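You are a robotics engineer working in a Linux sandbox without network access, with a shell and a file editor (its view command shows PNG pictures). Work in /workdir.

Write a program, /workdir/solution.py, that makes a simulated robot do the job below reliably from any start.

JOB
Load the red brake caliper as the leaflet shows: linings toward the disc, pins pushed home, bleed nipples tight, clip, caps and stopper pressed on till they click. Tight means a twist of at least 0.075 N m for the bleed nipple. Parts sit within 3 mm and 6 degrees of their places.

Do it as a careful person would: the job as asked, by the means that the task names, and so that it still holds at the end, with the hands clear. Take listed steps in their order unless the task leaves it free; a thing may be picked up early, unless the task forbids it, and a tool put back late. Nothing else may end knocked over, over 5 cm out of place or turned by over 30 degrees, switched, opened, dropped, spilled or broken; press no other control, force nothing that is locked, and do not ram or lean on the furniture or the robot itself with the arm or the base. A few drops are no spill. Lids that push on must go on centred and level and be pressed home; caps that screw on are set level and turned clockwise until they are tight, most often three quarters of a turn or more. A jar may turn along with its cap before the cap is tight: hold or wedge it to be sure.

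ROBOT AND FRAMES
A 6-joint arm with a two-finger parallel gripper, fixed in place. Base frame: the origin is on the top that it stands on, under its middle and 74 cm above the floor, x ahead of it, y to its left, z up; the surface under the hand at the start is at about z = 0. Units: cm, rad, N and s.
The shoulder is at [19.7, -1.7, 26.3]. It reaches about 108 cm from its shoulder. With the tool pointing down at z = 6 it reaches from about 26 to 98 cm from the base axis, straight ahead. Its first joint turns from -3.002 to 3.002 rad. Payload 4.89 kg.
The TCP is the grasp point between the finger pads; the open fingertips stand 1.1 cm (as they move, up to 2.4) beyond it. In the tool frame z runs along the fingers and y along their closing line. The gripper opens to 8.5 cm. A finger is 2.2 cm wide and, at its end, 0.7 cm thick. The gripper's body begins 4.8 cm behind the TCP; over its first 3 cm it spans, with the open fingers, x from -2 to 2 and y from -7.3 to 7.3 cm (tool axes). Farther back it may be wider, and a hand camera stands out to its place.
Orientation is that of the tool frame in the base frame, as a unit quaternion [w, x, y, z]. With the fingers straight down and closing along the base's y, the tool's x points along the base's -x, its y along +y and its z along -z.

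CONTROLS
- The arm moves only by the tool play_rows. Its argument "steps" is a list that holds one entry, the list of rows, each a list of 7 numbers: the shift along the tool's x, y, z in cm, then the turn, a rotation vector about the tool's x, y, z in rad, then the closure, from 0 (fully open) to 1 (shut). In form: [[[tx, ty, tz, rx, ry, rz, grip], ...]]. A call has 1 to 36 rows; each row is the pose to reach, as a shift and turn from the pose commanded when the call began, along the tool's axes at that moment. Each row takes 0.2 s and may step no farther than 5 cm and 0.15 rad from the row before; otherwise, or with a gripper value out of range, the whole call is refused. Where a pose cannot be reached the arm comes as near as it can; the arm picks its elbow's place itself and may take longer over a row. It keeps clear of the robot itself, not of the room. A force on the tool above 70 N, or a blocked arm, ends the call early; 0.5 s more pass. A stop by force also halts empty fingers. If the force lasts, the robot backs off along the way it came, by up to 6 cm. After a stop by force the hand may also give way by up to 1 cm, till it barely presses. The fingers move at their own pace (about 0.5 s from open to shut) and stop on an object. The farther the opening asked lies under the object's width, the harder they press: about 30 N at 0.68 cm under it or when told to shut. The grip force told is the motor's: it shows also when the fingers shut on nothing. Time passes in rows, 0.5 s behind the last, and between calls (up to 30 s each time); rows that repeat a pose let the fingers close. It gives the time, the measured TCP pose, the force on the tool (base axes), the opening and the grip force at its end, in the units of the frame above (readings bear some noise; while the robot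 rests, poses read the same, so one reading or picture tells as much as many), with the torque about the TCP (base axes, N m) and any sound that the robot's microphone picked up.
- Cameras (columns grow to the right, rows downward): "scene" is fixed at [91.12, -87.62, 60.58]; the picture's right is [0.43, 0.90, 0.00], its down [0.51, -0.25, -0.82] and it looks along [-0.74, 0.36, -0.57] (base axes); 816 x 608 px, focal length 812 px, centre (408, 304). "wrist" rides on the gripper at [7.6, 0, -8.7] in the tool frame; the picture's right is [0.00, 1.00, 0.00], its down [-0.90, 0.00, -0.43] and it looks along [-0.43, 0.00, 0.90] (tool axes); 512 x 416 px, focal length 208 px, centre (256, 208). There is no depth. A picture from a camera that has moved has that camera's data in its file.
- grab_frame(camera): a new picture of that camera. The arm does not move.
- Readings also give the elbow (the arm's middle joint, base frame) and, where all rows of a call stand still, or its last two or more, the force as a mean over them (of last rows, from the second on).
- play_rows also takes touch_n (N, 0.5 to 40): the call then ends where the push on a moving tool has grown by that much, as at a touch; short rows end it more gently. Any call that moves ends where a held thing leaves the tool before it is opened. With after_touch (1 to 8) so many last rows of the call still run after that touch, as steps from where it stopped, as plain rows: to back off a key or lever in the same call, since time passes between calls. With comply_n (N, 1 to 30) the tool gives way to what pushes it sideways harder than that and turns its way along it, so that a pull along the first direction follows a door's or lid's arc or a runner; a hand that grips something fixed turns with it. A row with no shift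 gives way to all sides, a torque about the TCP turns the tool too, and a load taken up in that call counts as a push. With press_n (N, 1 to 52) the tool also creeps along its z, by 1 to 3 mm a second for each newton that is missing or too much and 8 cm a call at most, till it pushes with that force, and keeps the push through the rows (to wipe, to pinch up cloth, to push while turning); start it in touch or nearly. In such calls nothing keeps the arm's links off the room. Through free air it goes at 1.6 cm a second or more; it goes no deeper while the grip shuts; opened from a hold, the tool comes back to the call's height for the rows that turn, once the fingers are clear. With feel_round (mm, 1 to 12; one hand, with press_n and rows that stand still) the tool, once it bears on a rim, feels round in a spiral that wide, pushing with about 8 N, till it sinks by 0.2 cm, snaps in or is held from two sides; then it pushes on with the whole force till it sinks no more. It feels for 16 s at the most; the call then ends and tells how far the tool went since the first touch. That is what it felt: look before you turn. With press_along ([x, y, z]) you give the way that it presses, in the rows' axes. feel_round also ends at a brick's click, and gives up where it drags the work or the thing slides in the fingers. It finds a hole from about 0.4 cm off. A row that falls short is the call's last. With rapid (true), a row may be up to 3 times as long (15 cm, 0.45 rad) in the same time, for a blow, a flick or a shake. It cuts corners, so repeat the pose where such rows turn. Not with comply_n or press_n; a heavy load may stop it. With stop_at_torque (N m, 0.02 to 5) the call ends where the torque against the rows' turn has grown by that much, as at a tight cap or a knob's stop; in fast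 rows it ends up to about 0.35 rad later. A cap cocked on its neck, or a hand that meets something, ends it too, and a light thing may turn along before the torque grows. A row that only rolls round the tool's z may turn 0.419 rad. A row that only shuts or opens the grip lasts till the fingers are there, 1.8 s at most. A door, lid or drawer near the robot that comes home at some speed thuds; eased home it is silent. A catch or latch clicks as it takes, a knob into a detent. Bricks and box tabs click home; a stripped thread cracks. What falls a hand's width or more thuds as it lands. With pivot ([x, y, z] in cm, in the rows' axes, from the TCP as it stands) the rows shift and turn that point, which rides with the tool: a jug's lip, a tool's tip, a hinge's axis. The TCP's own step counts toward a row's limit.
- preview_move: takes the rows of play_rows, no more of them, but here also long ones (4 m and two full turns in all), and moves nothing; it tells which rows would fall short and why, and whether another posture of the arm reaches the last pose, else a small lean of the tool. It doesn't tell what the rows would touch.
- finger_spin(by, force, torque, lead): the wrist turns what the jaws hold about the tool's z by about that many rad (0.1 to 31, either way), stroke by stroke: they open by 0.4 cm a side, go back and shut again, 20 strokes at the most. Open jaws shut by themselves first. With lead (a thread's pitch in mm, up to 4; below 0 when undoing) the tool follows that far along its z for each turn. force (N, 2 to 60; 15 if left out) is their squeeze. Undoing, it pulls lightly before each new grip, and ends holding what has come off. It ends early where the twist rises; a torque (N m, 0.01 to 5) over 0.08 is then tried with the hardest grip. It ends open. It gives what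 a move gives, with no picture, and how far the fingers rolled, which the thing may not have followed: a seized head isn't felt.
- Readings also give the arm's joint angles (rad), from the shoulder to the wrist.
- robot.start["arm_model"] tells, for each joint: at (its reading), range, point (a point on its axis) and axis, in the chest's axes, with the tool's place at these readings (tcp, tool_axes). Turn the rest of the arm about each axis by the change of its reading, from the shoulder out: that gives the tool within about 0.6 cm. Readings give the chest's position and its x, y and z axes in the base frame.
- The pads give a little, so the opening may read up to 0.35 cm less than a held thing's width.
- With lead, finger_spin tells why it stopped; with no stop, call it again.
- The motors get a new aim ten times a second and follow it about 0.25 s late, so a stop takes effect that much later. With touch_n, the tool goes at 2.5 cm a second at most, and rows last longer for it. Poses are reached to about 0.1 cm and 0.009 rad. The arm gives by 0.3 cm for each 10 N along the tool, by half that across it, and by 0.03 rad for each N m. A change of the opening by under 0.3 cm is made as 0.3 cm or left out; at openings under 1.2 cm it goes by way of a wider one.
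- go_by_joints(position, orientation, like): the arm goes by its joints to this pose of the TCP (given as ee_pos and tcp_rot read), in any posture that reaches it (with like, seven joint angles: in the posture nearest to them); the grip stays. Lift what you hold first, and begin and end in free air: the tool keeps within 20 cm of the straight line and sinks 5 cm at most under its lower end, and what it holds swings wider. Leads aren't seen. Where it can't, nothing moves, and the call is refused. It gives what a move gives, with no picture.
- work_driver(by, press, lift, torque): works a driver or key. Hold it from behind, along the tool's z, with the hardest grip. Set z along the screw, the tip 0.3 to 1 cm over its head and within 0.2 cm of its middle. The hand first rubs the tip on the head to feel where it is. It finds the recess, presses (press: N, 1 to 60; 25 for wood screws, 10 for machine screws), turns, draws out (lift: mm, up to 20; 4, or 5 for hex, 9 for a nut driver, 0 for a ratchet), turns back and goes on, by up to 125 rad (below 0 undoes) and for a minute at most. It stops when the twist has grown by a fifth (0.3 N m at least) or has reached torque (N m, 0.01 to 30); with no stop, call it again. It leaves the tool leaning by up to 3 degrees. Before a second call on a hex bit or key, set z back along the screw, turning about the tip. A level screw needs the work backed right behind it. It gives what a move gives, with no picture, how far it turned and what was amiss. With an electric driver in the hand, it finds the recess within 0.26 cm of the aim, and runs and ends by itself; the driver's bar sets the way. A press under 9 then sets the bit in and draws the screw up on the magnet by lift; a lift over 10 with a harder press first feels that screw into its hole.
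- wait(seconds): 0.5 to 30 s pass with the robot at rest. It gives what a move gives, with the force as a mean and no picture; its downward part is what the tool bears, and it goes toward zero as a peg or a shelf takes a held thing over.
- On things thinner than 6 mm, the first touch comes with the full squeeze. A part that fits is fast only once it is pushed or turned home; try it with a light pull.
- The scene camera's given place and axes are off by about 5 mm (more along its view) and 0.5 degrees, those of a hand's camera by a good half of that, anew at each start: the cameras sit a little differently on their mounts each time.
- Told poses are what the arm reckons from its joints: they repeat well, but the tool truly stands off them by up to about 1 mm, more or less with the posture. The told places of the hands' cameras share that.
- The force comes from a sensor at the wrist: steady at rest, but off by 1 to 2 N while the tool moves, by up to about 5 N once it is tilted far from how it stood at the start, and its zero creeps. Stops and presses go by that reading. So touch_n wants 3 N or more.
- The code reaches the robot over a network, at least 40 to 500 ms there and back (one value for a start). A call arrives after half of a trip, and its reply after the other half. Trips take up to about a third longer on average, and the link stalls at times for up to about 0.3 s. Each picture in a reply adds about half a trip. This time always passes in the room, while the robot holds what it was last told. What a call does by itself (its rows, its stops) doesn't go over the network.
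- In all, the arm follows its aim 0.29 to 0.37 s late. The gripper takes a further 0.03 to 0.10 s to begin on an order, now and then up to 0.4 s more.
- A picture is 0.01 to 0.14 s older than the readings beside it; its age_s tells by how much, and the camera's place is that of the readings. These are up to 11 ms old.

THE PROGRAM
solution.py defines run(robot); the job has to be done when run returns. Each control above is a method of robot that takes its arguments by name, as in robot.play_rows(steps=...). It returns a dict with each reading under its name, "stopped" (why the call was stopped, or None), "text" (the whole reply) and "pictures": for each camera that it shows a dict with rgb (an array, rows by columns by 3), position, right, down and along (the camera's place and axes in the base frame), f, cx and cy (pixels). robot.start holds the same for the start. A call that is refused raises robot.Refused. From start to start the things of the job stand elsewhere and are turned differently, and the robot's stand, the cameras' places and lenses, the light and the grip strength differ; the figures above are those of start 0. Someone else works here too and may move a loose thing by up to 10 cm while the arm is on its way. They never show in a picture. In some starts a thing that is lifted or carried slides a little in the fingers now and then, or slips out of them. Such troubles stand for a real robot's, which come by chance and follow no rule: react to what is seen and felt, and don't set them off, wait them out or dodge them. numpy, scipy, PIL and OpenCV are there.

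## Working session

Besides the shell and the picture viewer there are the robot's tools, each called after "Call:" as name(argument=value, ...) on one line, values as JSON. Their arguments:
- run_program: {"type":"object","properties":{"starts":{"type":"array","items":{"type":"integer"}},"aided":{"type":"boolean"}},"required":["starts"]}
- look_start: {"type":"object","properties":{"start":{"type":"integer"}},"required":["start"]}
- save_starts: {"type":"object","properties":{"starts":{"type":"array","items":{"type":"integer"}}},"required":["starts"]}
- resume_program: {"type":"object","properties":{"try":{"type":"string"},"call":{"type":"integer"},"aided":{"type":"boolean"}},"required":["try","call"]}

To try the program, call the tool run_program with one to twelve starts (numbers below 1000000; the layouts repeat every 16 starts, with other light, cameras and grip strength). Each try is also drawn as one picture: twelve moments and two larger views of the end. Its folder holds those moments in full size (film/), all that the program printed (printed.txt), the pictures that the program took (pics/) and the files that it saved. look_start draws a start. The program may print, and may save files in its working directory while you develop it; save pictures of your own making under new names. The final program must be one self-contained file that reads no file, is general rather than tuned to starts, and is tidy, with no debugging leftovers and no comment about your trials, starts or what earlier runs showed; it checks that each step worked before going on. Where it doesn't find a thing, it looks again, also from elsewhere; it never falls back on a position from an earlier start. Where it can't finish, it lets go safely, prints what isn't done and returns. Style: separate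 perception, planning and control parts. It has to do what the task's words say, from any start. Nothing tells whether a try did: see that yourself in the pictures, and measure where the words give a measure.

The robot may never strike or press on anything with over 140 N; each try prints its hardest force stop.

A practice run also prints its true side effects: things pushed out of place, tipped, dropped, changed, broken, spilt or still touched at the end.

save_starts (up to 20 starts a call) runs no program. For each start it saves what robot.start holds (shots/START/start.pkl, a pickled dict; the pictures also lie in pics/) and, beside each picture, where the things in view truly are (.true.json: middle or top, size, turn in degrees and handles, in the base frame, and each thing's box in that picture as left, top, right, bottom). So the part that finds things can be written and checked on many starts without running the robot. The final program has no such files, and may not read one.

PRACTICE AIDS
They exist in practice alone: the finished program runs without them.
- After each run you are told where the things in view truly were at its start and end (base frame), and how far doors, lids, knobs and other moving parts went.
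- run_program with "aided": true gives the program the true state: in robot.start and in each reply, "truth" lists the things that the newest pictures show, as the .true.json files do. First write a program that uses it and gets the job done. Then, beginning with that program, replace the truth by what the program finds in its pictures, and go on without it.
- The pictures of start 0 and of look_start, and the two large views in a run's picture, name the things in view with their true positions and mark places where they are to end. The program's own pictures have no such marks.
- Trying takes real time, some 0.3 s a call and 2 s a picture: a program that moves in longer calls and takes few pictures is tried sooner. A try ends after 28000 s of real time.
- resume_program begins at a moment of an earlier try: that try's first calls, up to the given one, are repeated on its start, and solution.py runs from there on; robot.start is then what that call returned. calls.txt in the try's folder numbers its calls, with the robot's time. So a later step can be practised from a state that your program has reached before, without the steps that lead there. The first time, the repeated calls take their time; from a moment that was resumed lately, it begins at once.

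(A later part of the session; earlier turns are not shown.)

```bash
cd /workdir && cat src/40_plan.py src/42_grips.py
```

```text
# ======================================================================================
# Planning
# ======================================================================================

OPEN = 8.5
POINTING_DOWN = turn(X, np.pi)


def upright(position, heading):
    """Tool poses that point straight down, with the camera toward the heading."""
    return shift(position) @ turn(Z, heading) @ POINTING_DOWN


def tilt(tools):
    return np.arccos(np.clip(-tools[..., 2, 2], -1, 1))


class Kinematics:
    """Closed-form postures of the arm: elbow up, wrist ahead of the forearm."""
    MAST = np.array([-9, -16, 0])

    def __init__(self, start):
        model, chest = start["arm_model"], np.array(start["chest position"])
        used = np.any(model["axis"], axis=1)
        axes, points = unit(np.array(model["axis"])[used]), np.array(model["point"])[used] + chest
        wrist = points[4] + axes[4] * dot(points[5] - points[4], axes[4])
        self.limits, self.shoulder = np.array(model["range"])[used], points[0]
        self.offset = dot(wrist - points[0], axes[1])
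        self.upper, self.fore, self.link = length(np.cross(
            [points[2] - points[1], points[3] - points[2], wrist - points[3]], axes[1]))
        self.hand = length(model["tcp"] + chest - wrist)

    def posture(self, tools):
        """For tool poses: the reach to spare (cm), the wrist's roll, and points on the links."""
        along = tools[..., :3, 2]
        wrist = origin(tools) - self.hand * along
        radial = wrist - self.shoulder
        radius = np.maximum(length(radial[..., :2]), self.offset)
        swing = np.arctan2(radial[..., 1], radial[..., 0]) - np.arcsin(self.offset / radius)
        outward = np.stack([np.cos(swing), np.sin(swing), 0 * swing], -1)
        across = np.cross(Z, outward)
        link = unit(np.cross(along, across))
        knuckle = wrist - self.link * link
        ahead, up = dot(knuckle - self.shoulder, outward), knuckle[..., 2] - self.shoulder[2]
        bend = np.arccos(np.clip((ahead ** 2 + up ** 2 - self.upper ** 2 - self.fore ** 2)
                                 / (2 * self.upper * self.fore), -1, 1))
        lean = np.arctan2(ahead, up) - np.arctan2(self.fore * np.sin(bend),
                                                  self.upper + self.fore * np.cos(bend))
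        pitch = lean + bend + np.arctan2(link[..., 2], dot(link, outward))
        roll = np.arctan2(dot(tools[..., :3, 0], np.cross(link, along)),
                          -dot(tools[..., :3, 0], link))
        joints = np.stack([swing, lean, bend, pitch, np.arccos(dot(along, across)), roll], -1)
        room = np.minimum(joints - self.limits[:, 0], self.limits[:, 1] - joints)
        forearm = knuckle - self.offset * across
        to_mast = (self.MAST - self.shoulder)[:2]
        nearest = np.clip(outward[..., :2] @ to_mast, self.upper * np.sin(lean), ahead)
        camera = origin(tools) + 8 * (tools[..., :3, 0] - along)
        spare = np.min([(room - (0.05, 0.05, 0.15, 0.05, 0.05, 0.05)).min(-1) * 20,
                        length(nearest[..., None] * outward[..., :2] - to_mast) - 10.3,
                        length((camera - self.MAST)[..., :2]) - 19, ahead - 16, radius - 27,
                        (3.35 - bend - 0.3 * pitch) * 20, (0.88 - np.abs(dot(along, across))) * 20], 0)
        links = np.stack([wrist + 5 * along, wrist, knuckle, (knuckle + forearm) / 2, forearm], -2)
        return spare, roll, links


@lru_cache(maxsize=None)
def hand_points(opening):
    """Points on the fingers, closely set, and points on the rest of the hand."""
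    fingers = [solid for solid in gripper(opening).solids if solid.corners[:, 2].max() > -0.5]
    rest = [solid for solid in gripper(opening).solids if solid not in fingers]
    close = np.concatenate([np.r_[solid.corners, solid.skin_samples(0.45)[:, :3]]
                            for solid in fingers]
                           + [solid.edge_samples(0.25)[:, :3] for solid in fingers[::2]])
    wide = np.concatenate([np.r_[solid.corners, solid.skin_samples(1.1)[:, :3]] for solid in rest])
    return close, wide[wide[:, 2] > -15]


class Terrain:
    """A map of how high things stand on the bench, also widened by several margins."""
    CELL, REACH = 0.1, np.array([50, 40])
    MARGINS = np.array([0, 0.1, 0.2, 0.4, 0.7, 1.2])

    def __init__(self, bench, bodies):
        self.bench, self.to_map = bench, shift(*self.REACH, 0) @ inverse(bench)
        u, v = [np.arange(-r, r, self.CELL, dtype=np.float32) for r in self.REACH]
        beyond = np.maximum(np.abs(u)[:, None] - 35, 0)
        self.height = np.clip(np.maximum(beyond, (beyond > 0) * 2 * (v - 16)), 0, 27)
        for body in bodies:
            for solid in body.shape.solids:
                self._raise(self.to_map @ body.pose, solid)

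    def _raise(self, pose, solid):
        corners = transform(pose, solid.corners)
        cells = corners[:, 1::-1] / self.CELL - 0.5
        left, top, width, height = cv2.boundingRect(np.round(cells).astype(np.int32))
        rows = np.arange(max(top, 0), min(top + height, self.height.shape[0]))
        cols = np.arange(max(left, 0), min(left + width, self.height.shape[1]))
        if not (len(rows) and len(cols)):
            return
        inside = np.zeros((len(rows), len(cols)), np.uint8)
        outline = cv2.convexHull(np.round((cells - (cols[0], rows[0])) * 16).astype(np.int32))
        cv2.fillConvexPoly(inside, outline, 1, shift=4)
        roof = np.full(inside.shape, corners[:, 2].max())
        normals = rotate(pose, solid.planes[:, :3])
        for (a, b, c), gap in zip(normals, solid.planes[:, 3] - normals @ origin(pose)):
            if c > 0.2:
                roof = np.minimum(roof, -((a * (rows[:, None] + 0.5) + b * (cols + 0.5))
                                          * self.CELL + gap) / c)
        patch = self.height[rows[0]:rows[-1] + 1, cols[0]:cols[-1] + 1]
        np.maximum(patch, roof * inside, out=patch, casting="unsafe")

    @cached_property
    def widened(self):
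        layers, layer = [], self.height
        for step in range(round(self.MARGINS[-1] / self.CELL) + 1):
            if np.isclose(self.MARGINS, step * self.CELL).any():
                layers.append(layer)
            layer = cv2.dilate(layer, cv2.getStructuringElement(
                cv2.MORPH_RECT if step % 2 else cv2.MORPH_CROSS, (3, 3)))
        return layers

    @cached_property
    def arm_layer(self):
        return ndimage.maximum_filter(self.height, 90) + 5

    @cached_property
    def narrowed(self):
        return cv2.erode(self.height, np.ones((5, 5), np.uint8))

    def _cells(self, points):
        points = transform(self.to_map, points.reshape(-1, 3)).reshape(points.shape)
        cells = np.clip((points[..., :2] / self.CELL).astype(int), 0,
                        np.subtract(self.height.shape, 1))
        return cells[..., 0] * self.height.shape[1] + cells[..., 1], points[..., 2]

    def above(self, points, layer):
        """How far points stand over one of the layers."""
        cells, heights = self._cells(points)
        return heights - layer.ravel()[cells]

    def grade(self, points, headroom):
        """How many of the margins each set of points keeps; none means that it collides."""
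        cells, heights = self._cells(points)
        return sum((heights - layer.ravel()[cells]).min(-1) > headroom for layer in self.widened)


class Planner:
    """Finds postures, paths and viewpoints that keep clear of the terrain."""

    def __init__(self, start):
        self.arm, self.shunned = Kinematics(start), []
        view = View(start["pictures"]["wrist"])
        self.lens = inverse(tool_pose(start)) @ view.told
        self.sight = View(start["pictures"]["wrist"], mount=inverse(view.told) @ self.lens)
        hidden = self.sight.render([Body(gripper(OPEN), np.eye(4))])[1] == HAND
        self.clear_pixels = ndimage.distance_transform_edt(np.pad(~hidden, 1))[1:-1, 1:-1]

    def headroom(self, terrain, tools, opening, load=None):
        """How far the hand, its load and the arm stand over whatever is near them."""
        close, wide = hand_points(opening)
        points = np.r_[close[::6], wide[::2]]
        if load is not None:
            points = np.r_[points, transform(load.pose, load.shape.corners),
                           transform(load.pose, load.shape.skin[::4, :3])]
        links = self.arm.posture(tools)[2]
        return np.minimum(terrain.above(transform(tools, points), terrain.widened[-1]).min(-1),
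                          terrain.above(links, terrain.arm_layer).min(-1))

    def line(self, start, goal, stride=4.0):
        """Poses along a straight line; the tool turns the way that the wrist allows."""
        ends = np.array([start, goal])
        swings = unit(np.cross(-Z, ends[:, :3, 2])) * tilt(ends)[:, None]
        level = inverse(twist(np.c_[0 * swings, swings])) @ ends
        headings = np.arctan2(level[:, 1, 0], level[:, 0, 0])
        short = (headings[1] - headings[0] + np.pi) % (2 * np.pi) - np.pi
        for spin in (short, short - np.copysign(2 * np.pi, short)):
            count = max(length(origin(goal) - origin(start)) / stride,
                        np.hypot(spin, length(swings[1] - swings[0])) / 0.135, 1)
            t = np.linspace(0, 1, int(np.ceil(count)) + 1)[:, None]
            path = twist(np.c_[origin(start) * (1 - t) + origin(goal) * t,
                               swings[0] * (1 - t) + swings[1] * t])
            path = path @ upright((0, 0, 0), headings[0] + spin * t[:, 0])
            if np.abs(np.diff(self.arm.posture(path)[1])).max() < 1:
                break
        return path[1:]

    def routes(self, terrain, start, goal, opening, load=None):
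        """Ways to a pose: straight if that is free, else up, across and down, or by a detour."""
        def join(stops, stride=4.0):
            legs = [self.line(a, b, stride) for a, b in zip(stops, stops[1:])]
            return np.concatenate([np.r_[leg, leg[-1:]] for leg in legs])

        def lacking(stops):
            return 1.2 - self.headroom(terrain, join(stops, 1.5), opening, load).min()

        if lacking([start, goal]) <= 0 and self.arm.posture(self.line(start, goal))[0].min() > -0.5:
            yield join([start, goal])
        top = max(start[2, 3], goal[2, 3])
        first, last = [shift(0, 0, top - end[2, 3]) @ end for end in (start, goal)]
        hub = origin(terrain.bench @ shift(0, -14, top))
        for stops in ([first, last], [first, rigid(first[:3, :3], origin(last)), last],
                      [first, rigid(last[:3, :3], origin(first)), last],
                      [first, rigid(first[:3, :3], hub), rigid(last[:3, :3], hub), last]):
            lift = shift(0, 0, max(lacking(stops), 0))
            path = join([start, *lift @ np.array(stops), goal])
            if self.arm.posture(path)[0].min() > min(self.arm.posture(start)[0], 0) - 1:
                yield path

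    def distaste(self, tools):
        """A cost for tool poses close to those that went wrong before."""
        cost = np.zeros(tools.shape[:-2])
        for other in self.shunned:
            apart = length(origin(tools) - origin(other)) / 2 + length(
                (tools - other)[..., :3, :3].reshape(cost.shape + (9,))) / 0.6
            cost += 4 * np.exp(-apart ** 2)
        return cost

    def viewpoints(self, terrain, start, spots, heights, count, whole=True):
        """Tool poses that show the spots from near by and from different sides.

        With `whole`, pictures that hold all of the spots at once are preferred.
        """
        low, high = spots.min(0) - 9, spots.max(0) + 9
        places = np.array(list(itertools.product(*np.linspace(low[:2], high[:2], 9).T, heights)))
        places[:, 2] += spots[:, 2].mean()
        sights = places[:, None] - spots
        rays = spots + np.linspace(0.02, 0.6, 24)[:, None, None, None] * sights
        seen = terrain.above(rays, terrain.height).min(0) > 0
        tools = upright(places, circle(12)[:, None]) @ shift(-origin(self.lens))
        good = (self.arm.posture(tools)[0] > 0.5) & (self.distaste(tools) < 1)
        good[good] = self.headroom(terrain, tools[good], OPEN) > 1.5
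        if not good.any():
            raise Trouble("found no place to look from")
        tools, place = tools[good], np.nonzero(good)[1]
        pixels = self.sight.project(transform(inverse(tools), spots))[0]
        cols, rows = np.moveaxis(np.clip(pixels, 0, self.sight.size - 1).astype(int), -1, 0)
        framed = self.clear_pixels[rows, cols] > 10
        worth = framed * (seen[place] + 0.02) * (12 / length(sights[place])) ** 2
        if whole:
            worth *= framed.mean(1, keepdims=True) ** 4
        sights = unit(sights[place])
        gains = (np.eye(3) - sights[..., None] * sights[..., None, :]) * worth[..., None, None]
        rolls = self.arm.posture(tools)[1] - self.arm.posture(start)[1]
        known, chosen = 0.03 * np.eye(3), []
        for _ in range(count):
            effort = 0.3 / count * np.abs(rolls[:, None] - np.r_[0, rolls[chosen]]).min(1)
            best = np.argmax(np.log(np.linalg.det(known + gains)).mean(1) - effort)
            known, gains[place == place[best]] = known + gains[best], 0
            chosen.append(best)
        chosen.sort(key=lambda index: rolls[index])
        return tools[chosen if abs(rolls[chosen[0]]) < abs(rolls[chosen[-1]]) else chosen[::-1]]


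@dataclass(frozen=True)
class Faces:
    """Two opposite faces by which a part can be taken.

    They lie in a frame whose y is the closing line; `bearing` holds their extent along its x
    and z, and the fingers are aimed at the anchors.
    """
    frame: np.ndarray
    width: float
    bearing: tuple
    anchors: tuple = ((0, 0),)
    angles: int = 24
    flaw: float = 0

    def grips(self, shape):
        """Tool poses in the part's frame that hold well and leave the part room, and their flaws."""
        (x0, x1), (z0, z1) = self.bearing
        face = np.mgrid[x0:x1 + 0.01:0.1, :1, z0:z1 + 0.01:0.1].reshape(3, -1).T
        tip = fingertip(self.width)
        aims = [shift(x, 0, z) for x, z in self.anchors]
        offsets = [shift(side, 0, depth - tip) for side in (-0.7, -0.35, 0, 0.35, 0.7)
                   for depth in (0.05, 0.25, 0.45, 0.75, 1.1, 1.6)]
        tools = (np.array(aims)[:, None, None] @ turn(Y, circle(self.angles))[:, None]
                 @ np.array(offsets)).reshape(-1, 4, 4)
        points = transform(inverse(tools), face)
        inset = np.minimum(1.1 - np.abs(points[..., 0]), np.minimum(tip - points[..., 2], 3.5 - tip + points[..., 2]))
        covered = np.clip(inset / 0.4, 0, 1)
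        count = covered.sum(1) + 1e-6
        middle = covered @ face / count[:, None]
        span = np.sqrt(12 * (covered @ dot(face, face) / count - dot(middle, middle)).clip(0))
        flaws = (self.flaw + 3 * (1 - np.minimum(span / min(1.5, np.hypot(x1 - x0, z1 - z0)), 1))
                 + 3 * (1 - covered.max(1)) + 0.5 * (1 - count / count.max())
                 + 0.3 * np.abs(transform(inverse(tools), middle[:, None])[:, 0, 0]))
        good = (span > 0.35) & (inset.max(1) > 0.12)
        tools, flaws = self.frame @ tools[good], flaws[good]
        skin = transform(inverse(tools), shape.skin[::len(shape.skin) // 250 + 1, :3])
        hand = gripper(self.width + 0.3).solids
        free = ~np.any([solid.holds(skin, 0.1).any(1) for solid in hand], 0)
        return tools[free], flaws[free]


@dataclass(eq=False)
class Kind:
    """A kind of part: how it can be held and laid down, and how it goes into the caliper."""
    name: str
    shape: Shape
    faces: list
    turns: int                  # how many turns about its z leave it the same
    rests: list                 # the ways in which it lies still on the table
    seats: list                 # its places in the bench frame
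    entry: float                # how far before its seat it first meets the caliper
    releases: tuple             # how far before its seat the fingers may let go
    way: np.ndarray = field(default_factory=lambda: -Z)

    @cached_property
    def grips(self):
        """Tool poses in the part's frame, the widths that they hold, and their flaws."""
        sets = [(*faces.grips(self.shape), faces.width) for faces in self.faces]
        return (np.concatenate([tools for tools, _, _ in sets]),
                np.concatenate([np.full(len(tools), width) for tools, _, width in sets]),
                np.concatenate([flaws for _, flaws, _ in sets]))

    @cached_property
    def symmetries(self):
        return turn(Z, circle(self.turns))


def _kinds():
    same, about, sideways = np.eye(4), turn(Z, np.pi), turn(Z, np.pi / 2)
    face_up, face_down, lying = turn(X, np.pi / 2), turn(X, -np.pi / 2), turn(Y, np.pi / 2)

    def waist(width, low, high, flaw=0):
        return Faces(shift(0, 0, (low + high) / 2), width, ((0, 0), ((low - high) / 2, (high - low) / 2)), flaw=flaw)

    def ends(width, radius):
        return [Faces(frame, width, ((-radius, radius),) * 2, angles=1, flaw=2)
                for frame in (face_up, face_down)]

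    plate = ((0, 1), (0, -2.6), (-3, -0.7), (3, -0.7))
    pad = Kind("pad", PAD, [
        *[Faces(frame, 1.5, ((-3.5, 3.5), (-3, 1.5)), plate) for frame in (same, about)],
        *[Faces(shift(0, 0.5, 0) @ frame, 7.8, ((-0.2, 0.2), (-3.2, 1.7)), ((0, 0.9), (0, -0.7)), flaw=2)
          for frame in (sideways, sideways @ about)]],
        1, [face_up, face_down], [shift(0, -1.4, 5.25) @ about, shift(0, 1.4, 5.25)], 4.2,
        (0.4, 0.7, 1.1, 1.6, 2.2))
    shim = Kind("shim", SHIM, [
        Faces(same, 0.2, ((-1.1, 1.1), (1.3, 3.8)), ((0, 3),)),
        Faces(same, 0.2, ((-3.9, 3.9), (-3.8, 1.2)), plate[1:], flaw=1)],
        2, [face_up], [shift(0, -2.28, 5.8), shift(0, 2.28, 5.8)], 4.2, (0, 0.5, 1, 1.6, 2.2))
    pin = Kind("pin", PIN, [waist(1.2, 3.2, 4.6), waist(0.6, -1, 2.5, flaw=3)], 24, [lying],
               [shift(x, -0.4, 7.7) @ face_up for x in (-2.4, 2.4)], 7.8, (0, 0.4, 1), Y)
    clip = Kind("clip", CLIP, [
        Faces(shift(0, 0, 0.4) @ sideways, 1.8, ((-0.8, 0.8), (-0.5, 0.5))),
        Faces(shift(0, 0, 0.3), 1.8, ((-0.8, 0.8), (-0.5, 0.6)), flaw=1),
        Faces(shift(0, 0, -0.5) @ sideways, 6.2, ((-0.9, 0.9), (-0.4, 0.4)), flaw=3)],
        2, [same, face_up], [shift(0, 0, 8.3)], 0.7, (-0.1,))
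    nipple = Kind("bleed nipple", NIPPLE, [waist(1.6, -0.5, 0.5), *ends(2.95, 0.3)], 24, [lying],
                  [shift(*port, 7.8) for port in NIPPLE_PORTS], 0.92, (0.3, 0.45, 0.6))
    cap = Kind("cap", CAP, [waist(1.4, -0.7, 0.7), *ends(1.45, 0.5)], 24, [same, lying],
               [shift(*port, 9.1) for port in NIPPLE_PORTS], 0.9, (-0.1,))
    stopper = Kind("stopper", STOPPER, [waist(1.7, -0.3, 1.1), *ends(2.3, 0.4)], 24, [lying],
                   [shift(*STOPPER_PORT, 7.5)], 0.87, (0.1, 0.3, 0.5))
    return pad, shim, pin, clip, nipple, cap, stopper


KINDS = _kinds()


@dataclass
class Transfer:
    """One pick and place: the grip, and the part's pose before and after."""
    grip: np.ndarray
    width: float
    opening: float
    source: np.ndarray
    target: np.ndarray
    release: float | None       # None where the part is only laid down for a better grip


class GripPlanner:
    """Chooses how to take a part so that it can be put in, by way of the table if need be."""
    NARROWNESS = np.array([np.inf, 6, 3, 1.2, 0.3, 0, 0])

    def __init__(self, planner):
        self.planner, self.arm = planner, planner.arm

    def crowding(self, terrain, tools, opening):
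        """A cost for how close the hand comes to anything."""
        close, wide = hand_points(round(opening, 2))
        fingers = terrain.grade(transform(tools, close), 0.07)
        cost, free = self.NARROWNESS[fingers], fingers > 0
        body = terrain.grade(transform(tools[free], wide), 0.35)
        cost[free] += self.NARROWNESS[np.maximum(body - 1, np.minimum(body, 1))]
        return cost

    def strain(self, terrain, tools, level):
        """A cost for slanted poses, and for those at the end of the arm's reach."""
        cost = 0.6 * (tilt(tools) / (45 * DEG)) ** 2 + level * (tools[..., 2, 1] / 0.26) ** 2
        spare, _, links = self.arm.posture(tools)
        spare = np.minimum(spare, self.arm.posture(shift(0, 0, 7) @ tools)[0])
        clear = terrain.above(links, terrain.arm_layer).min(-1) > 0
        cost += np.clip(2 - spare, 0, 2) + self.planner.distaste(tools)
        return np.where(clear & (spare > 0), cost, np.inf)

    def costs(self, kind, pose, terrain, around, gaps, level, among=None):
        """Per grip and symmetry: the cost of holding a part at a pose, and the best opening.

        `around` is the terrain that the open fingers have to keep clear of.
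        """
        grips, widths, _ = kind.grips
        tools = pose @ kind.symmetries @ grips[:, None]
        costs, openings = np.full(tools.shape[:2], np.inf), np.zeros(tools.shape[:2])
        fair = (tilt(tools) < 62 * DEG) & (np.abs(tools[..., 2, 1]) < 0.6 / level)
        if among is not None:
            fair &= among[:, None]
        for width in np.unique(widths):
            tips = list(itertools.product((-1.1, 1.1), (-width / 2, width / 2), [fingertip(width)]))
            chosen = fair & (widths == width)[:, None]
            chosen[chosen] = terrain.grade(transform(tools[chosen], np.array(tips)), 0.07) > 0
            costs[chosen] = self.strain(terrain, tools[chosen], level)
            chosen &= costs < np.inf
            choices = np.minimum(width + np.array(gaps), OPEN).clip(1.3)
            opened = np.array([self.crowding(around, tools[chosen], each) for each in choices])
            costs[chosen] += np.maximum(self.crowding(terrain, tools[chosen], width), opened.min(0))
            openings[chosen] = choices[opened.argmin(0)]
        return costs, openings

    def free_spot(self, terrain, near):
        """A bare place on the table in front of the caliper."""
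        spots = transform(terrain.bench, np.mgrid[-14:18, -20:-11, :1].reshape(3, -1).T)
        room = terrain.above(spots, -ndimage.distance_transform_edt(terrain.height == 0) * terrain.CELL)
        return spots[np.argmax(np.minimum(room, 7) - 0.03 * length(spots - near))]

    def transfer(self, kind, pose, seat, terrain, around):
        """The next pick and place on a part's way to its seat."""
        grips, widths, flaws = kind.grips
        pose = level_roll(pose) if kind.turns > 2 else pose
        picks, openings = self.costs(kind, pose, terrain, around, (0.7, 1.4), 1)
        first = picks.min(1) + flaws
        places = [(seat, release) for release in kind.releases]
        way = rotate(terrain.bench, kind.way)
        tables = [self.costs(kind, shift(-release * way) @ seat, terrain, terrain, (0.5,), 6)[0]
                  + 2 * (release - kind.releases[0]) for release in kind.releases]
        ahead = np.min(tables, (0, 2))
        if (first + ahead).min() > first.min() + (ahead + flaws).min() + 4 or first.min() > 7:
            spot = self.free_spot(terrain, origin(seat))
            stages = [shift(spot - Z * rotate(rest, kind.shape.corners)[:, 2].min())
                      @ turn(Z, heading) @ rest for rest in kind.rests
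                      for heading in circle(1 if kind.turns > 2 and rest[2, 2] > 0.9 else 8)]
            holds = [self.costs(kind, stage, terrain, terrain, (1,), 6)[0] for stage in stages]
            for _ in range(3):
                onward = [hold + 4 + (hold.min(1) + flaws + ahead).min() for hold in holds]
                ahead = np.minimum(ahead, np.min(onward, (0, 2)))
            places, tables = places + [(stage, None) for stage in stages], tables + onward
        best = np.argmin(first + ahead)
        if first[best] + ahead[best] == np.inf:
            raise Trouble(f"found no way to take the {kind.name}")
        taken, options = picks[best].argmin(), np.array(tables)[:, best]
        place, turned = np.unravel_index(options.argmin(), options.shape)
        self.dbg = first[best], ahead[best], flaws[best]
        return Transfer(grips[best], widths[best], openings[best, taken], pose @ kind.symmetries[taken],
                        places[place][0] @ kind.symmetries[turned], places[place][1])


def level_roll(pose):
    """The pose of a round part, rolled about its axis till its y is level."""
    return pose @ turn(Z, np.arctan2(pose[2, 1], pose[2, 0]))
```

```bash
cd /workdir && cat src/50_hand.py dev/rec.py dev/dv.py dev/t_plan.py
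```

```text
# ======================================================================================
# Control
# ======================================================================================

def tool_pose(reply):
    return rigid(Rotation.from_quat(np.roll(reply["tcp_rot"], -1)).as_matrix(), reply["ee_pos"])


class Hand:
    """Sends motions to the robot and keeps its latest readings."""

    def __init__(self, robot):
        self.robot, self.clicks = robot, 0
        self._read(robot.start)
        self.aim, self.asked = self.pose, min(self.opening, OPEN)

    def _read(self, reply):
        self.pose, self.opening = tool_pose(reply), reply["opening"]
        self.force, self.stopped = np.array(reply["ft_force"]), reply["stopped"]
        self.clicks += any(word in str(reply.get("heard")) for word in ("snap", "click"))
        self.short = any(key.startswith("out of reach") for key in reply)

    def _call(self, control, **arguments):
        try:
            self._read(getattr(self.robot, control)(**arguments))
        except self.robot.Refused as refusal:
            raise Trouble(f"the robot refused a move: {refusal}") from None
        if self.stopped and "left the tool" in self.stopped:
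            self.aim = self.pose
            raise Slipped("the part slipped out of the fingers")

    def _rows(self, path):
        grip = float(np.clip(1 - self.asked / OPEN, 0, 1))
        return [[row + [grip] for row in untwist(inverse(self.aim) @ np.array(path)).tolist()]]

    def play(self, path, **options):
        """Follows a path. Tells whether it got to the end of it."""
        path = np.array(path)
        while len(path):
            turns = length(untwist(inverse(self.aim) @ path[:36])[:, 3:])
            count = np.argmax(np.r_[turns > 2.6, True])
            self._call("play_rows", steps=self._rows(path[:count]), **options)
            if self.stopped or self.short:
                self.aim = self.pose
                return False
            self.aim, path = path[count - 1], path[count:]
        if "press_n" in options or "comply_n" in options:
            self.aim = self.pose
        return True

    def fly(self, path):
        """Follows a path through free air."""
        if not self.play([*path, path[-1]]):
            raise Trouble(f"the arm did not get there: {self.stopped or 'out of reach'}")
        self.aim = self.pose

    def set_opening(self, opening):
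        self.asked = opening
        self.play([self.aim])

    def picture(self, camera):
        return self.robot.grab_frame(camera=camera)["pictures"][camera]



# ---------------- dev only ----------------
import pickle as _pk, builtins as _b, time as _t
np.set_printoptions(precision=2,suppress=True,linewidth=190)
def log(*a):
    with open('log.txt','a') as f: _b.print(*a,file=f)
class Rec:
    def __init__(s,r):
        s.r=r; s.start=r.start; s.Refused=r.Refused; s.f=open('rec.pkl','wb'); _pk.dump(('start',{},r.start),s.f); s.n=0; s.tag=''; s.last=r.start; s.truth=r.start.get('truth')
    def __getattr__(s,name):
        def call(**kw):
            s.n+=1
            try: o=getattr(s.r,name)(**kw)
            except s.Refused as e:
                _pk.dump((name,dict(kw,tag=s.tag),str(e)),s.f); s.f.flush(); raise
            _pk.dump((name,dict(kw,tag=s.tag),dict(o)),s.f); s.f.flush()
            if 'clock' in o: s.last=o
            if o.get('truth') is not None: s.truth=o['truth']
            return o
        return call
"""dev helpers: load the source parts into one namespace"""
import glob,os,pickle,sys,time
import numpy as np,cv2
np.set_printoptions(precision=3,suppress=True,linewidth=170)
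for _f in sorted(glob.glob('/workdir/src/*.py')): exec(compile(open(_f).read(),_f,'exec'))
if os.path.exists('/workdir/tmp/v.png'): os.remove('/workdir/tmp/v.png')
def show(ims,cols,name='/workdir/tmp/v.png'):
    h=max(i.shape[0] for i in ims);w=max(i.shape[1] for i in ims)
    ims=[cv2.copyMakeBorder(i,0,h-i.shape[0],0,w-i.shape[1],0) for i in ims]
    while len(ims)%cols: ims.append(ims[0]*0)
    cv2.imwrite(name,np.vstack([np.hstack(ims[i:i+cols]) for i in range(0,len(ims),cols)]))
def bgr(rgb,gamma=.7): return (255*(np.asarray(rgb)[...,::-1]/255.).clip(0,1)**gamma).astype('u1').copy()
def label(im,t): cv2.putText(im,str(t),(3,14),0,.5,(0,255,255),1); return im
def records(run):
    f=open(f'/workdir/runs/{run}/rec.pkl','rb'); out=[]
    while True:
        try: out.append(pickle.load(f))
        except (EOFError,pickle.UnpicklingError): return out
DATA=[f'011_start{k}' for k in (32,33,34,35,36,37,38,39,40,42,43)]+[f'013_start{k}' for k in range(44,49)]
def true_bench(T):
    pins=[t for t in T if t['name']=='pad pin']; yaw=pins[0]['yaw']*DEG
    B=turn(Z,yaw); O=np.mean(np.unique([t['centre'] for t in pins],axis=0),0)-B[:3,:3]@[16.81,6.4,0]; O[2]=0; return shift(O)@B
def load(run,mount=np.eye(4)):
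    R=records(run); st=R[0][2]; V=[]; last=st
    for n,k,o in R[1:]:
        if isinstance(o,str): continue
        if 'ee_pos' in o: last=o
        if n=='grab_frame' and 'wrist' in o['pictures']:
            v=View(o['pictures']['wrist'],[Body(gripper(round(min(last['opening'],8.5),1)),tool_pose(last))],mount); v.tag=k['tag']; v.truth=o.get('truth'); v.tool=tool_pose(last); V.append(v)
    return st,V
def wire(im,view,body,col=(0,255,0),s=1,off=(0,0)):
    e=body.shape.edges; eye=transform(inverse(body.pose),origin(view.camera)[None])[0]
    a,b=(dot(e[:,k:k+3],eye-e[:,:3])>0 for k in(6,9)); e=e[(a!=b)|(a&(e[:,13]>0))]; e=e[~self_hidden(body.shape,eye,e[:,:3])]
    p,d=view.project(transform(body.pose,e[:,:3]))
    for q in ((p[d>1]+.5-off)*s-.5): cv2.circle(im,tuple(np.round(q*8).astype(int)),5,col,-1,cv2.LINE_AA,3)
    return im
def crop(view,c,half,size=200,bodies=(),gamma=.7,img=None):
    p,d=view.project(np.array(c)); h=int(half*view.focal/max(d,3))+1; x,y=np.round(p).astype(int)-h; s=size/(2*h)
    im=cv2.warpAffine(bgr(view.rgb,gamma) if img is None else img,np.array([[s,0,(.5-x)*s-.5],[0,s,(.5-y)*s-.5]]),(size,size),flags=cv2.INTER_CUBIC)
    for b in bodies: wire(im,view,b,s=s,off=(x,y))
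    return im
SH={'dust cap':CAP,'bleed nipple':NIPPLE,'spring clip':CLIP,'port stopper':STOPPER,'caliper pad':PAD,'pad shim':SHIM,'pad pin':PIN}
def setup(run):
    m,P=pickle.load(open('/workdir/tmp/cal.pkl','rb'))[run]; st,V=load(run,m); B=P
    fixed=[Body(BENCH,P)]+[Body(PAD,B@shift(-18.5,v,4.05)) for v in(-4.1,.7)]+[Body(SHIM,B@shift(-18.5,v,4.6)) for v in(5.7,9.9)]+[Body(PIN,B@shift(u,6.4,2.3)@turn(X,np.pi/2)) for u in(15,18.6)]
    tb=table_colour([copy.copy(v).expect(fixed) for v in V if v.tag in('top','cal')],B)
    for v in V: v.table=tb
    return st,V,B,fixed
from dv import *
res=pickle.load(open('/workdir/tmp/loc.pkl','rb')); LF=pickle.load(open('/workdir/tmp/leaf.pkl','rb')); C=pickle.load(open('/workdir/tmp/cal.pkl','rb'))
for k in KINDS: t0=time.time(); print(k.name,len(k.grips[0]),'%.1fs'%(time.time()-t0),end='; ')
print()
for run in [r for r in DATA if len(sys.argv)<2 or r[-2:] in sys.argv]:
    st=pickle.load(open(f'/workdir/runs/{run}/rec.pkl','rb'))[2]; B=C[run][1]; gp=GripPlanner(Planner(st))
    parts=[Body(PAD,B@shift(-18.5,v,4.05)) for v in(-4.1,.7)]+[Body(SHIM,B@shift(-18.5,v,4.6)) for v in(5.7,9.9)]+[Body(PIN,B@shift(u,6.4,2.3)@turn(X,np.pi/2)) for u in(15,18.6)]
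    for (r,t),(pose,*_) in res.items():
        if r==run:
            if t.startswith('dust') and pose[2,2]<-.5 and run[-2:]!='33': pose=pose@turn(X,np.pi)
            parts.append(Body(SH[t.split('|')[0]],pose))
    o=[]; t0=time.time()
    for k in KINDS:
        for p,seat in zip([p for p in parts if p.shape is k.shape],k.seats):
            others=[Body(BENCH,B),Body(LEAFLET,LF[run])]+[q for q in parts if q is not p]; s=k.name[-3:]
            for it in range(5):
                try: T=gp.transfer(k,p.pose,B@seat,Terrain(B,others),Terrain(B,others+[p]))
                except Trouble: s+=' NONE'; break
                p.pose=T.target
                s+=' [%.0f>%.0f w%.1f %.1f+%.1f%s]'%(tilt(T.source@T.grip)/DEG,tilt(T.target@T.grip)/DEG,T.width,gp.dbg[0],gp.dbg[1],'' if T.release is None else ' r%.1f'%T.release)
                if T.release is not None: break
            p.pose=B@seat; o.append(s)
    print(run[-2:],'%.0fs'%(time.time()-t0),*(o if len(sys.argv)>1 else o[6:]))
```

View /workdir/start0/pics/000_scene.png

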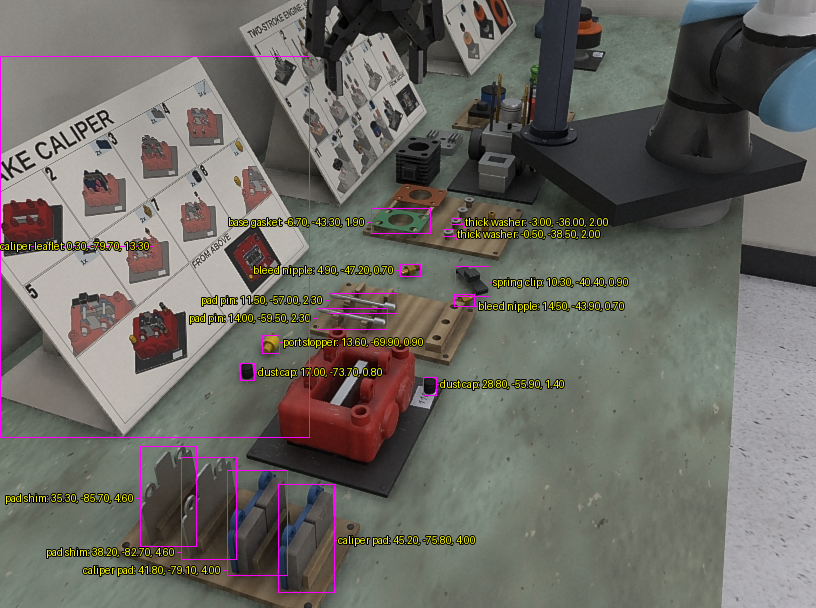

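```bash
cd /workdir && cat dev/e6.py dev/e7.py dev/fake.py dev/t_find.py; cd dev; timeout 550 python3 t_plan.py
```

```text
def run(robot):
    robot=Rec(robot); T=robot.start['truth']
    pins=[t for t in T if t['name']=='pad pin']; yaw=pins[0]['yaw']*DEG
    B=turn(Z,yaw); O=np.mean(np.unique([t['centre'] for t in pins],axis=0),0)-B[:3,:3]@[16.81,6.4,0]; O[2]=0; B=shift(O)@B
    hand=Hand(robot); pl=Planner(robot.start)
    bodies=[Body(CALIPER,B),Body(RACK,B@shift(-18.5,0,0)),Body(BOARD,B@shift(18.5,0,0)),Body(Shape([box((-23,-14),(-5,10.5),(0,8.5),WOOD)]),B)]
    lf=[t for t in T if t['name']=='caliper leaflet']
    leaf=Body(Shape([Solid([(x,y,z) for x in(-34,34) for y,z in((15,0),(29,26.5),(40,0))],PAPER)]),B)
    ter=Terrain(B,bodies+[leaf])
    def go(t,tag):
        if not pl.arm.posture(t)[0] or pl.headroom(ter,t[None],OPEN)[0]<1: log('skip',tag); return
        try: hand.fly(pl.route(ter,hand.pose,t,OPEN))
        except Trouble as e: log(tag,e); return
        robot.tag=tag; hand.picture('wrist'); log(tag,untwist(inverse(t)@hand.pose)*[1,1,1,57,57,57],robot.last['clock'],'roll',pl.arm.posture(hand.pose)[1].round(2),robot.last['joint angles'][-1])
    def aimed(u,v,z,dist,head,pitch):
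        R=B@upright((0,0,0),head*DEG)@turn(Y,pitch*DEG); R[:3,3]=0
        return shift(transform(B,np.array([[u,v,z]]))[0])@R@shift(-(origin(pl.lens)+dist*pl.lens[:3,2]))
    up=shift(0,0,max(0,33-hand.pose[2,3]))@hand.pose
    t=aimed(0,0,4,38,-90,25); t=shift(0,0,max(0,31-t[2,3]))@t
    if robot.start['joint angles'][1]<-1:
        t2=shift(0,0,8)@t; sw=np.arctan2(t[1,3],t[0,3]-6)-.2
        try:
            hand._read(robot.go_by_joints(position=origin(t2).tolist(),orientation=np.roll(Rotation.from_matrix(t2[:3,:3]).as_quat(),1).tolist(),like=[sw,.3,0,1.5,1.8,1.57,float(pl.arm.posture(t2)[1])])); hand.aim=hand.pose; log(robot.last['text'])
        except robot.Refused as e: log('refused',e)
        up=hand.pose
    hand.fly(np.r_[pl.line(hand.pose,up),pl.line(up,t)])
    for z,r in((3,40),(3,55),(3,75),(15,45),(30,50)):
        a0=np.arctan2(t[1,3],t[0,3]-6); sg=np.sign(a0)
        P=[upright((6+r*np.cos(a),r*np.sin(a),z),a+np.pi) for a in a0+sg*.04*np.arange(30)]
        o=robot.preview_move(steps=hand._rows(P)); log('sweep',z,r,a0-np.arcsin(13.4/r),{k:str(v)[:400] for k,v in o.items() if k!='text'},o['text'][:900] if r==40 else '')
    robot.tag='top'; hand.picture('wrist')
    for h,p,d in((-140,0,20),(-90,-18,21),(-90,25,19),(0,-15,22),(0,45,22),(90,45,21),(120,10,20)):
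        go(aimed(0,0,4,d,h,p),'cal')
    spots=transform(B,np.array([(u,v,0) for u in np.arange(-27,35,3.) for v in np.arange(-21,19,3.)])); spots[:,2]-=ter.above(spots,ter.height)-.8
    t0=_t.process_time(); V=pl.viewpoints(ter,hand.pose,spots,(22,28),8,False); log('plan',_t.process_time()-t0)
    for t in V: log((inverse(B)@t@pl.lens)[:3,3],(inverse(B)@t)[:2,0]); go(t,'survey')
    seen={}
    robot.f.flush(); f=open('rec.pkl','rb')
    while True:
        try: o=_pk.load(f)[2]
        except EOFError: break
        for t in o.get('truth') or []:
            if t['name'] in('dust cap','bleed nipple','spring clip','port stopper','caliper leaflet','pad pin','caliper pad','pad shim'): seen[t['name'],tuple(t['centre'])]=t
    lf=[t for (n,c),t in seen.items() if n=='caliper leaflet']
    if lf: leaf=Body(LEAFLET,shift(*lf[0]['centre'][:2],0)@turn(Z,lf[0]['yaw']*DEG)@shift(0,-10.5,0))
    L=[(n,np.array(c)) for (n,c) in seen if n!='caliper leaflet']
    done=set()
    for n,c in sorted(L,key=lambda x:(inverse(B)@np.r_[x[1],1])[0]):
        if n in done: continue
        if n in('pad pin','caliper pad','pad shim'): done.add(n)
        small=[Body(Shape([box((-1,1),(-1,1),(-1,1),WOOD)]),shift(c2)) for n2,c2 in L if c2 is not c and n2 not in('caliper pad','pad shim','pad pin')]
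        ter=Terrain(B,bodies+small+[leaf]); t0=_t.process_time()
        r={'dust cap':1,'bleed nipple':1.5,'port stopper':1.3,'spring clip':3}.get(n,4.5)
        V=pl.viewpoints(ter,hand.pose,c+[0,0,4*(n in('caliper pad','pad shim'))]+r*np.array([X,-X,Y,-Y,0*Z]),(12.5,15,18,22),3); log('plan',_t.process_time()-t0)
        for t in V: go(t,f'{n}|{c[0]},{c[1]},{c[2]}')
def run(robot):
    robot=Rec(robot); hand=Hand(robot); pl=Planner(robot.start); log(robot.start['joint angles'])
    m=robot.start['arm_model']; chest=np.array(robot.start['chest position'])
    def fk(q):
        T=np.eye(4)
        for a,p,d in zip(np.array(m['axis']),np.array(m['point'])+chest,q-np.array(m['at'])): T=T@shift(p)@turn(unit(a),d)@shift(-p)
        return T@rigid(Rotation.from_matrix(np.transpose(m['tool_axes'])).as_matrix(),m['tcp']+chest)
    def pv(P):
        o=robot.preview_move(steps=hand._rows(P)); s=o.get('would fall short')
        return 'ok' if s is None else s[s.index('('):][:110]
    q=np.array(robot.start['joint angles']); s=q[0]
    for goal in ([s,-.75,0,.4,-.35,1.57,q[6]],[s,-.75,0,.4,-.35,.7,q[6]],[s,.1,0,.5,.6,.7,q[6]],[0,.1,0,.9,1,1.57,0],[-1.3,.1,0,1.4,1.5,1.57,0]):
        q0=np.array(robot.last['joint angles']); n=int(np.ceil(abs(goal-q0).max()/.35))
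        for k in range(1,n+1):
            q=q0+(goal-q0)*k/n; t=fk(q); qa=np.array(robot.last['joint angles'])
            try:
                hand._read(robot.go_by_joints(position=origin(t).tolist(),orientation=np.roll(Rotation.from_matrix(t[:3,:3]).as_quat(),1).tolist(),like=q.tolist())); hand.aim=hand.pose; how='joints'
            except robot.Refused as e:
                P=[fk(qa+(q-qa)*j/10) for j in range(1,11)]; how='rows '+pv(P)
                if how=='rows ok': hand.play(P); hand.aim=hand.pose
            log(how,q,np.array(robot.last['joint angles']),robot.last['clock'],hand.stopped,hand.pose[:3,3],hand.force)
"""kinematic stand-in for dry runs: follows rows exactly, returns the start pictures"""
import pickle,json,numpy as np,sys,os
from scipy.spatial.transform import Rotation as R
class Fake:
    class Refused(Exception): pass
    def __init__(s,k):
        s.start=pickle.load(open(f'/workdir/shots/{k}/start.pkl','rb')); s.start['truth']=sum((json.load(open(f'/workdir/shots/{k}/pics/000_{c}.true.json'))['things'] for c in('scene','wrist')),[])
        s.p=np.array(s.start['ee_pos']); s.R=R.from_quat(np.roll(s.start['tcp_rot'],-1)); s.t=0
    def play_rows(s,steps,**k):
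        rows=np.array(steps[0]); assert len(rows)<=36
        a=np.r_[np.zeros((1,7)),rows]; assert np.linalg.norm(np.diff(a[:,:3],axis=0),axis=1).max()<=5
        r=R.from_rotvec(a[:,3:6]); assert (r[:-1].inv()*r[1:]).magnitude().max()<=.15
        s.p=s.p+s.R.apply(rows[-1,:3]); s.R=s.R*r[-1]; s.t+=.2*len(rows)+.7
        return {'ee_pos':s.p.tolist(),'tcp_rot':np.roll(s.R.as_quat(),1).tolist(),'opening':8.5*(1-rows[-1,6]),'ft_force':[0,0,0],'stopped':None,'clock':round(s.t,1),'joint angles':[0]*7}
    def grab_frame(s,camera): return {'pictures':{camera:s.start['pictures'][camera]}}
if __name__=='__main__':
    os.makedirs('/workdir/tmp/f',exist_ok=True); os.chdir('/workdir/tmp/f'); open('log.txt','w')
    g={}; exec(compile(open('/workdir/solution.py').read(),'solution.py','exec'),g); g['run'](Fake(int(sys.argv[1])))
from dv import *
LF=pickle.load(open('/workdir/tmp/leaf.pkl','rb')); ims=[]
for run in DATA:
    st,V,B,fixed=setup(run); T=B@inverse(true_bench(st['truth'])); t0=time.time()
    vs=[v for v in V if v.tag in('cal','survey')]; bodies=fixed+[Body(LEAFLET,LF[run])]
    tr={(t['name'],tuple(t['centre'])) for v in vs for t in v.truth or []}; o=[]
    for n,k in(('spring clip',1),('port stopper',1),('bleed nipple',2),('dust cap',2)):
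        sh=SH[n]; ter=Terrain(B,bodies); R=[]
        for s in sightings(sh,vs,bodies,ter,k+3):
            p,q=examine(sh,vs,bodies,ter,s,.25*sh.radius)
            if p is not None: R.append((q,p))
        R.sort(key=lambda r:-r[0]); C=[transform(T,np.array([c]))[0] for m,c in tr if m==n]
        good=[min([length(origin(p)-c) for c in C]+[9])<.5 for q,p in R]
        o.append(n[-4:]+' '+' '.join('%.2f%s'%(q,'*'*int(g)) for (q,p),g in zip(R,good)))
        for (q,p),g in zip(R,good):
            if q>.3 and not g and len(ims)<60:
                W=best_views(vs,origin(p),5,bodies,1)
                if W: ims.append(label(crop(W[0],origin(p),5,160,[Body(sh,p)]),run[-2:]+' %.0f,%.0f,%.0f '%tuple(origin(inverse(B)@p))+'%.2f'%q))
        bodies=bodies+[Body(sh,p) for q,p in R[:k]]
    print(run[-2:],' | '.join(o),'%.1fs'%(time.time()-t0))
if ims: show(ims,10)
pad 7942 2.3s; shim 2436 0.9s; pin 1175 0.2s; clip 1471 0.5s; bleed nipple 766 0.1s; cap 766 0.2s; stopper 766 0.1s; 
32 13s lip [17>15 w1.8 1.3+0.4 r-0.1] ple NONE ple [44>45 w1.6 2.9+1.2 r0.6] cap [3>0 w1.4 1.2+1.2 r-0.1] cap [0>0 w1.4 1.8+1.2 r-0.1] per [33>60 w1.7 2.9+1.9 r0.5]
33 16s lip [1>0 w1.8 0.6+0.0 r-0.1] ple [28>60 w1.6 3.2+1.7 r0.6] ple [30>45 w1.6 5.4+2.1 r0.5] cap NONE cap [6>0 w1.4 1.2+1.2 r-0.1] per [5>0 w1.7 0.3+7.5] [30>60 w1.7 2.5+1.4 r0.1]
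34 17s lip [1>0 w1.8 0.6+0.0 r-0.1] ple [46>45 w1.6 5.1+1.5 r0.6] ple [0>0 w1.6 0.3+7.1] [60>30 w1.6 2.3+1.2 r0.6] cap [1>0 w1.4 1.2+1.2 r-0.1] cap [1>0 w1.4 1.2+1.2 r-0.1] per [15>0 w1.7 2.8+7.5] [30>60 w1.7 2.5+1.3 r0.1]
35 19s lip [8>0 w1.8 0.9+0.0 r-0.1] ple [2>0 w1.6 0.3+7.1] [60>30 w1.6 2.0+1.2 r0.6] ple [0>0 w1.6 0.3+7.1] [60>30 w1.6 2.0+1.2 r0.6] cap [0>0 w1.4 1.2+1.2 r-0.1] cap [1>0 w1.4 1.2+1.2 r-0.1] per [26>30 w1.7 1.1+7.5] [30>60 w1.7 2.5+1.1 r0.1]
36 15s lip [1>0 w1.8 0.6+0.0 r-0.1] ple [42>45 w1.6 2.9+1.2 r0.6] ple [60>30 w1.6 12.0+0.6 r0.3] cap [7>0 w1.4 0.6+10.0] [60>30 w1.4 4.8+1.5 r-0.1] cap [2>0 w1.4 1.2+1.2 r-0.1] per [2>0 w2.3 2.9+7.5] [30>60 w1.7 2.5+1.4 r0.1]
37 16s lip [3>0 w1.8 0.6+0.0 r-0.1] ple [16>0 w3.0 5.0+7.1] [60>30 w1.6 2.3+1.2 r0.6] ple [1>0 w3.0 2.4+7.1] [60>30 w1.6 2.3+1.2 r0.6] cap [2>0 w1.4 1.2+1.2 r-0.1] cap [3>0 w1.4 1.2+1.2 r-0.1] per [46>45 w1.7 4.3+1.4 r0.5]
38 14s lip [2>0 w1.8 0.6+0.0 r-0.1] ple NONE ple [15>15 w1.6 0.2+7.2] [60>30 w1.6 2.0+1.2 r0.6] cap [45>45 w1.4 1.9+1.8 r-0.1] cap [1>0 w1.4 1.2+1.2 r-0.1] per [32>60 w1.7 2.6+1.9 r0.5]
39 16s ple [15>0 w3.0 2.6+7.1] [60>30 w1.6 2.3+1.2 r0.6] ple [15>0 w3.0 5.0+7.1] [60>30 w1.6 2.3+1.2 r0.6] cap [3>0 w1.4 1.2+1.2 r-0.1] cap [2>0 w1.4 1.2+1.2 r-0.1] per [31>60 w1.7 2.5+1.1 r0.1]
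40 16s lip [29>30 w1.8 1.4+0.6 r-0.1] ple [16>15 w1.6 0.5+7.2] [60>30 w1.6 2.3+1.2 r0.6] ple [29>60 w1.6 4.1+2.0 r0.6] cap [3>0 w1.4 1.2+1.2 r-0.1] cap [4>0 w1.4 1.2+1.2 r-0.1] per [15>0 w2.3 4.2+7.2] [30>60 w1.7 2.5+1.1 r0.1]
42 15s lip [6>0 w1.8 1.1+0.0 r-0.1] ple [15>0 w3.0 4.6+7.1] [60>30 w1.6 2.3+1.2 r0.6] ple [0>0 w1.6 0.3+7.1] [60>30 w1.6 2.0+1.2 r0.6] cap [2>0 w1.4 1.2+1.2 r-0.1] cap [15>15 w1.4 1.4+1.3 r-0.1] per [31>60 w1.7 2.5+1.3 r0.1]
43 15s lip [7>0 w1.8 0.6+0.0 r-0.1] ple [59>30 w1.6 6.4+0.3 r0.3] ple [15>0 w3.0 6.0+7.1] [60>30 w1.6 2.3+1.2 r0.6] cap [1>0 w1.4 1.2+1.2 r-0.1] cap [16>15 w1.4 1.5+1.3 r-0.1] per [15>0 w2.3 2.5+7.2] [30>60 w1.7 2.5+1.1 r0.1]
44 9s lip [4>0 w1.8 0.7+0.3 r-0.1] cap [2>0 w1.4 1.2+0.0 r-0.1] per [15>15 w1.7 0.4+7.3] [30>60 w1.7 2.5+1.1 r0.1]
45 18s lip NONE ple [30>0 w3.0 4.6+7.1] [60>30 w1.6 2.3+1.2 r0.6] ple [0>0 w1.6 0.3+7.1] [60>30 w1.6 2.3+1.2 r0.6] cap [2>0 w1.4 1.8+1.2 r-0.1] cap [5>0 w1.4 1.2+1.2 r-0.1] per [11>15 w1.7 0.4+7.3] [30>60 w1.7 2.5+1.1 r0.1]
46 14s lip [1>0 w1.8 0.8+0.0 r-0.1] ple [15>0 w1.6 6.2+7.1] [60>30 w1.6 2.0+1.2 r0.6] cap [20>15 w1.4 1.5+1.3 r-0.1] cap [16>0 w1.4 1.3+0.0 r-0.1] per [4>0 w1.7 0.3+7.2] [30>60 w1.7 2.5+1.1 r0.1]
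47 12s lip [1>0 w1.8 0.6+0.0 r-0.1] ple [28>60 w1.6 3.2+1.7 r0.6] ple [46>45 w1.6 3.3+1.2 r0.6] cap [4>0 w1.4 1.3+1.2 r-0.1] cap [3>0 w1.4 1.2+1.2 r-0.1] per [49>45 w1.7 3.2+1.4 r0.5]
48 15s lip [17>15 w1.8 1.3+0.4 r-0.1] ple [34>30 w1.6 6.9+7.4] [60>30 w1.6 2.0+1.2 r0.6] ple [45>45 w1.6 3.0+1.2 r0.6] cap [4>0 w1.4 1.2+1.2 r-0.1] cap [14>15 w1.4 2.1+1.3 r-0.1] per [32>60 w1.7 1.8+1.9 r0.5]
```

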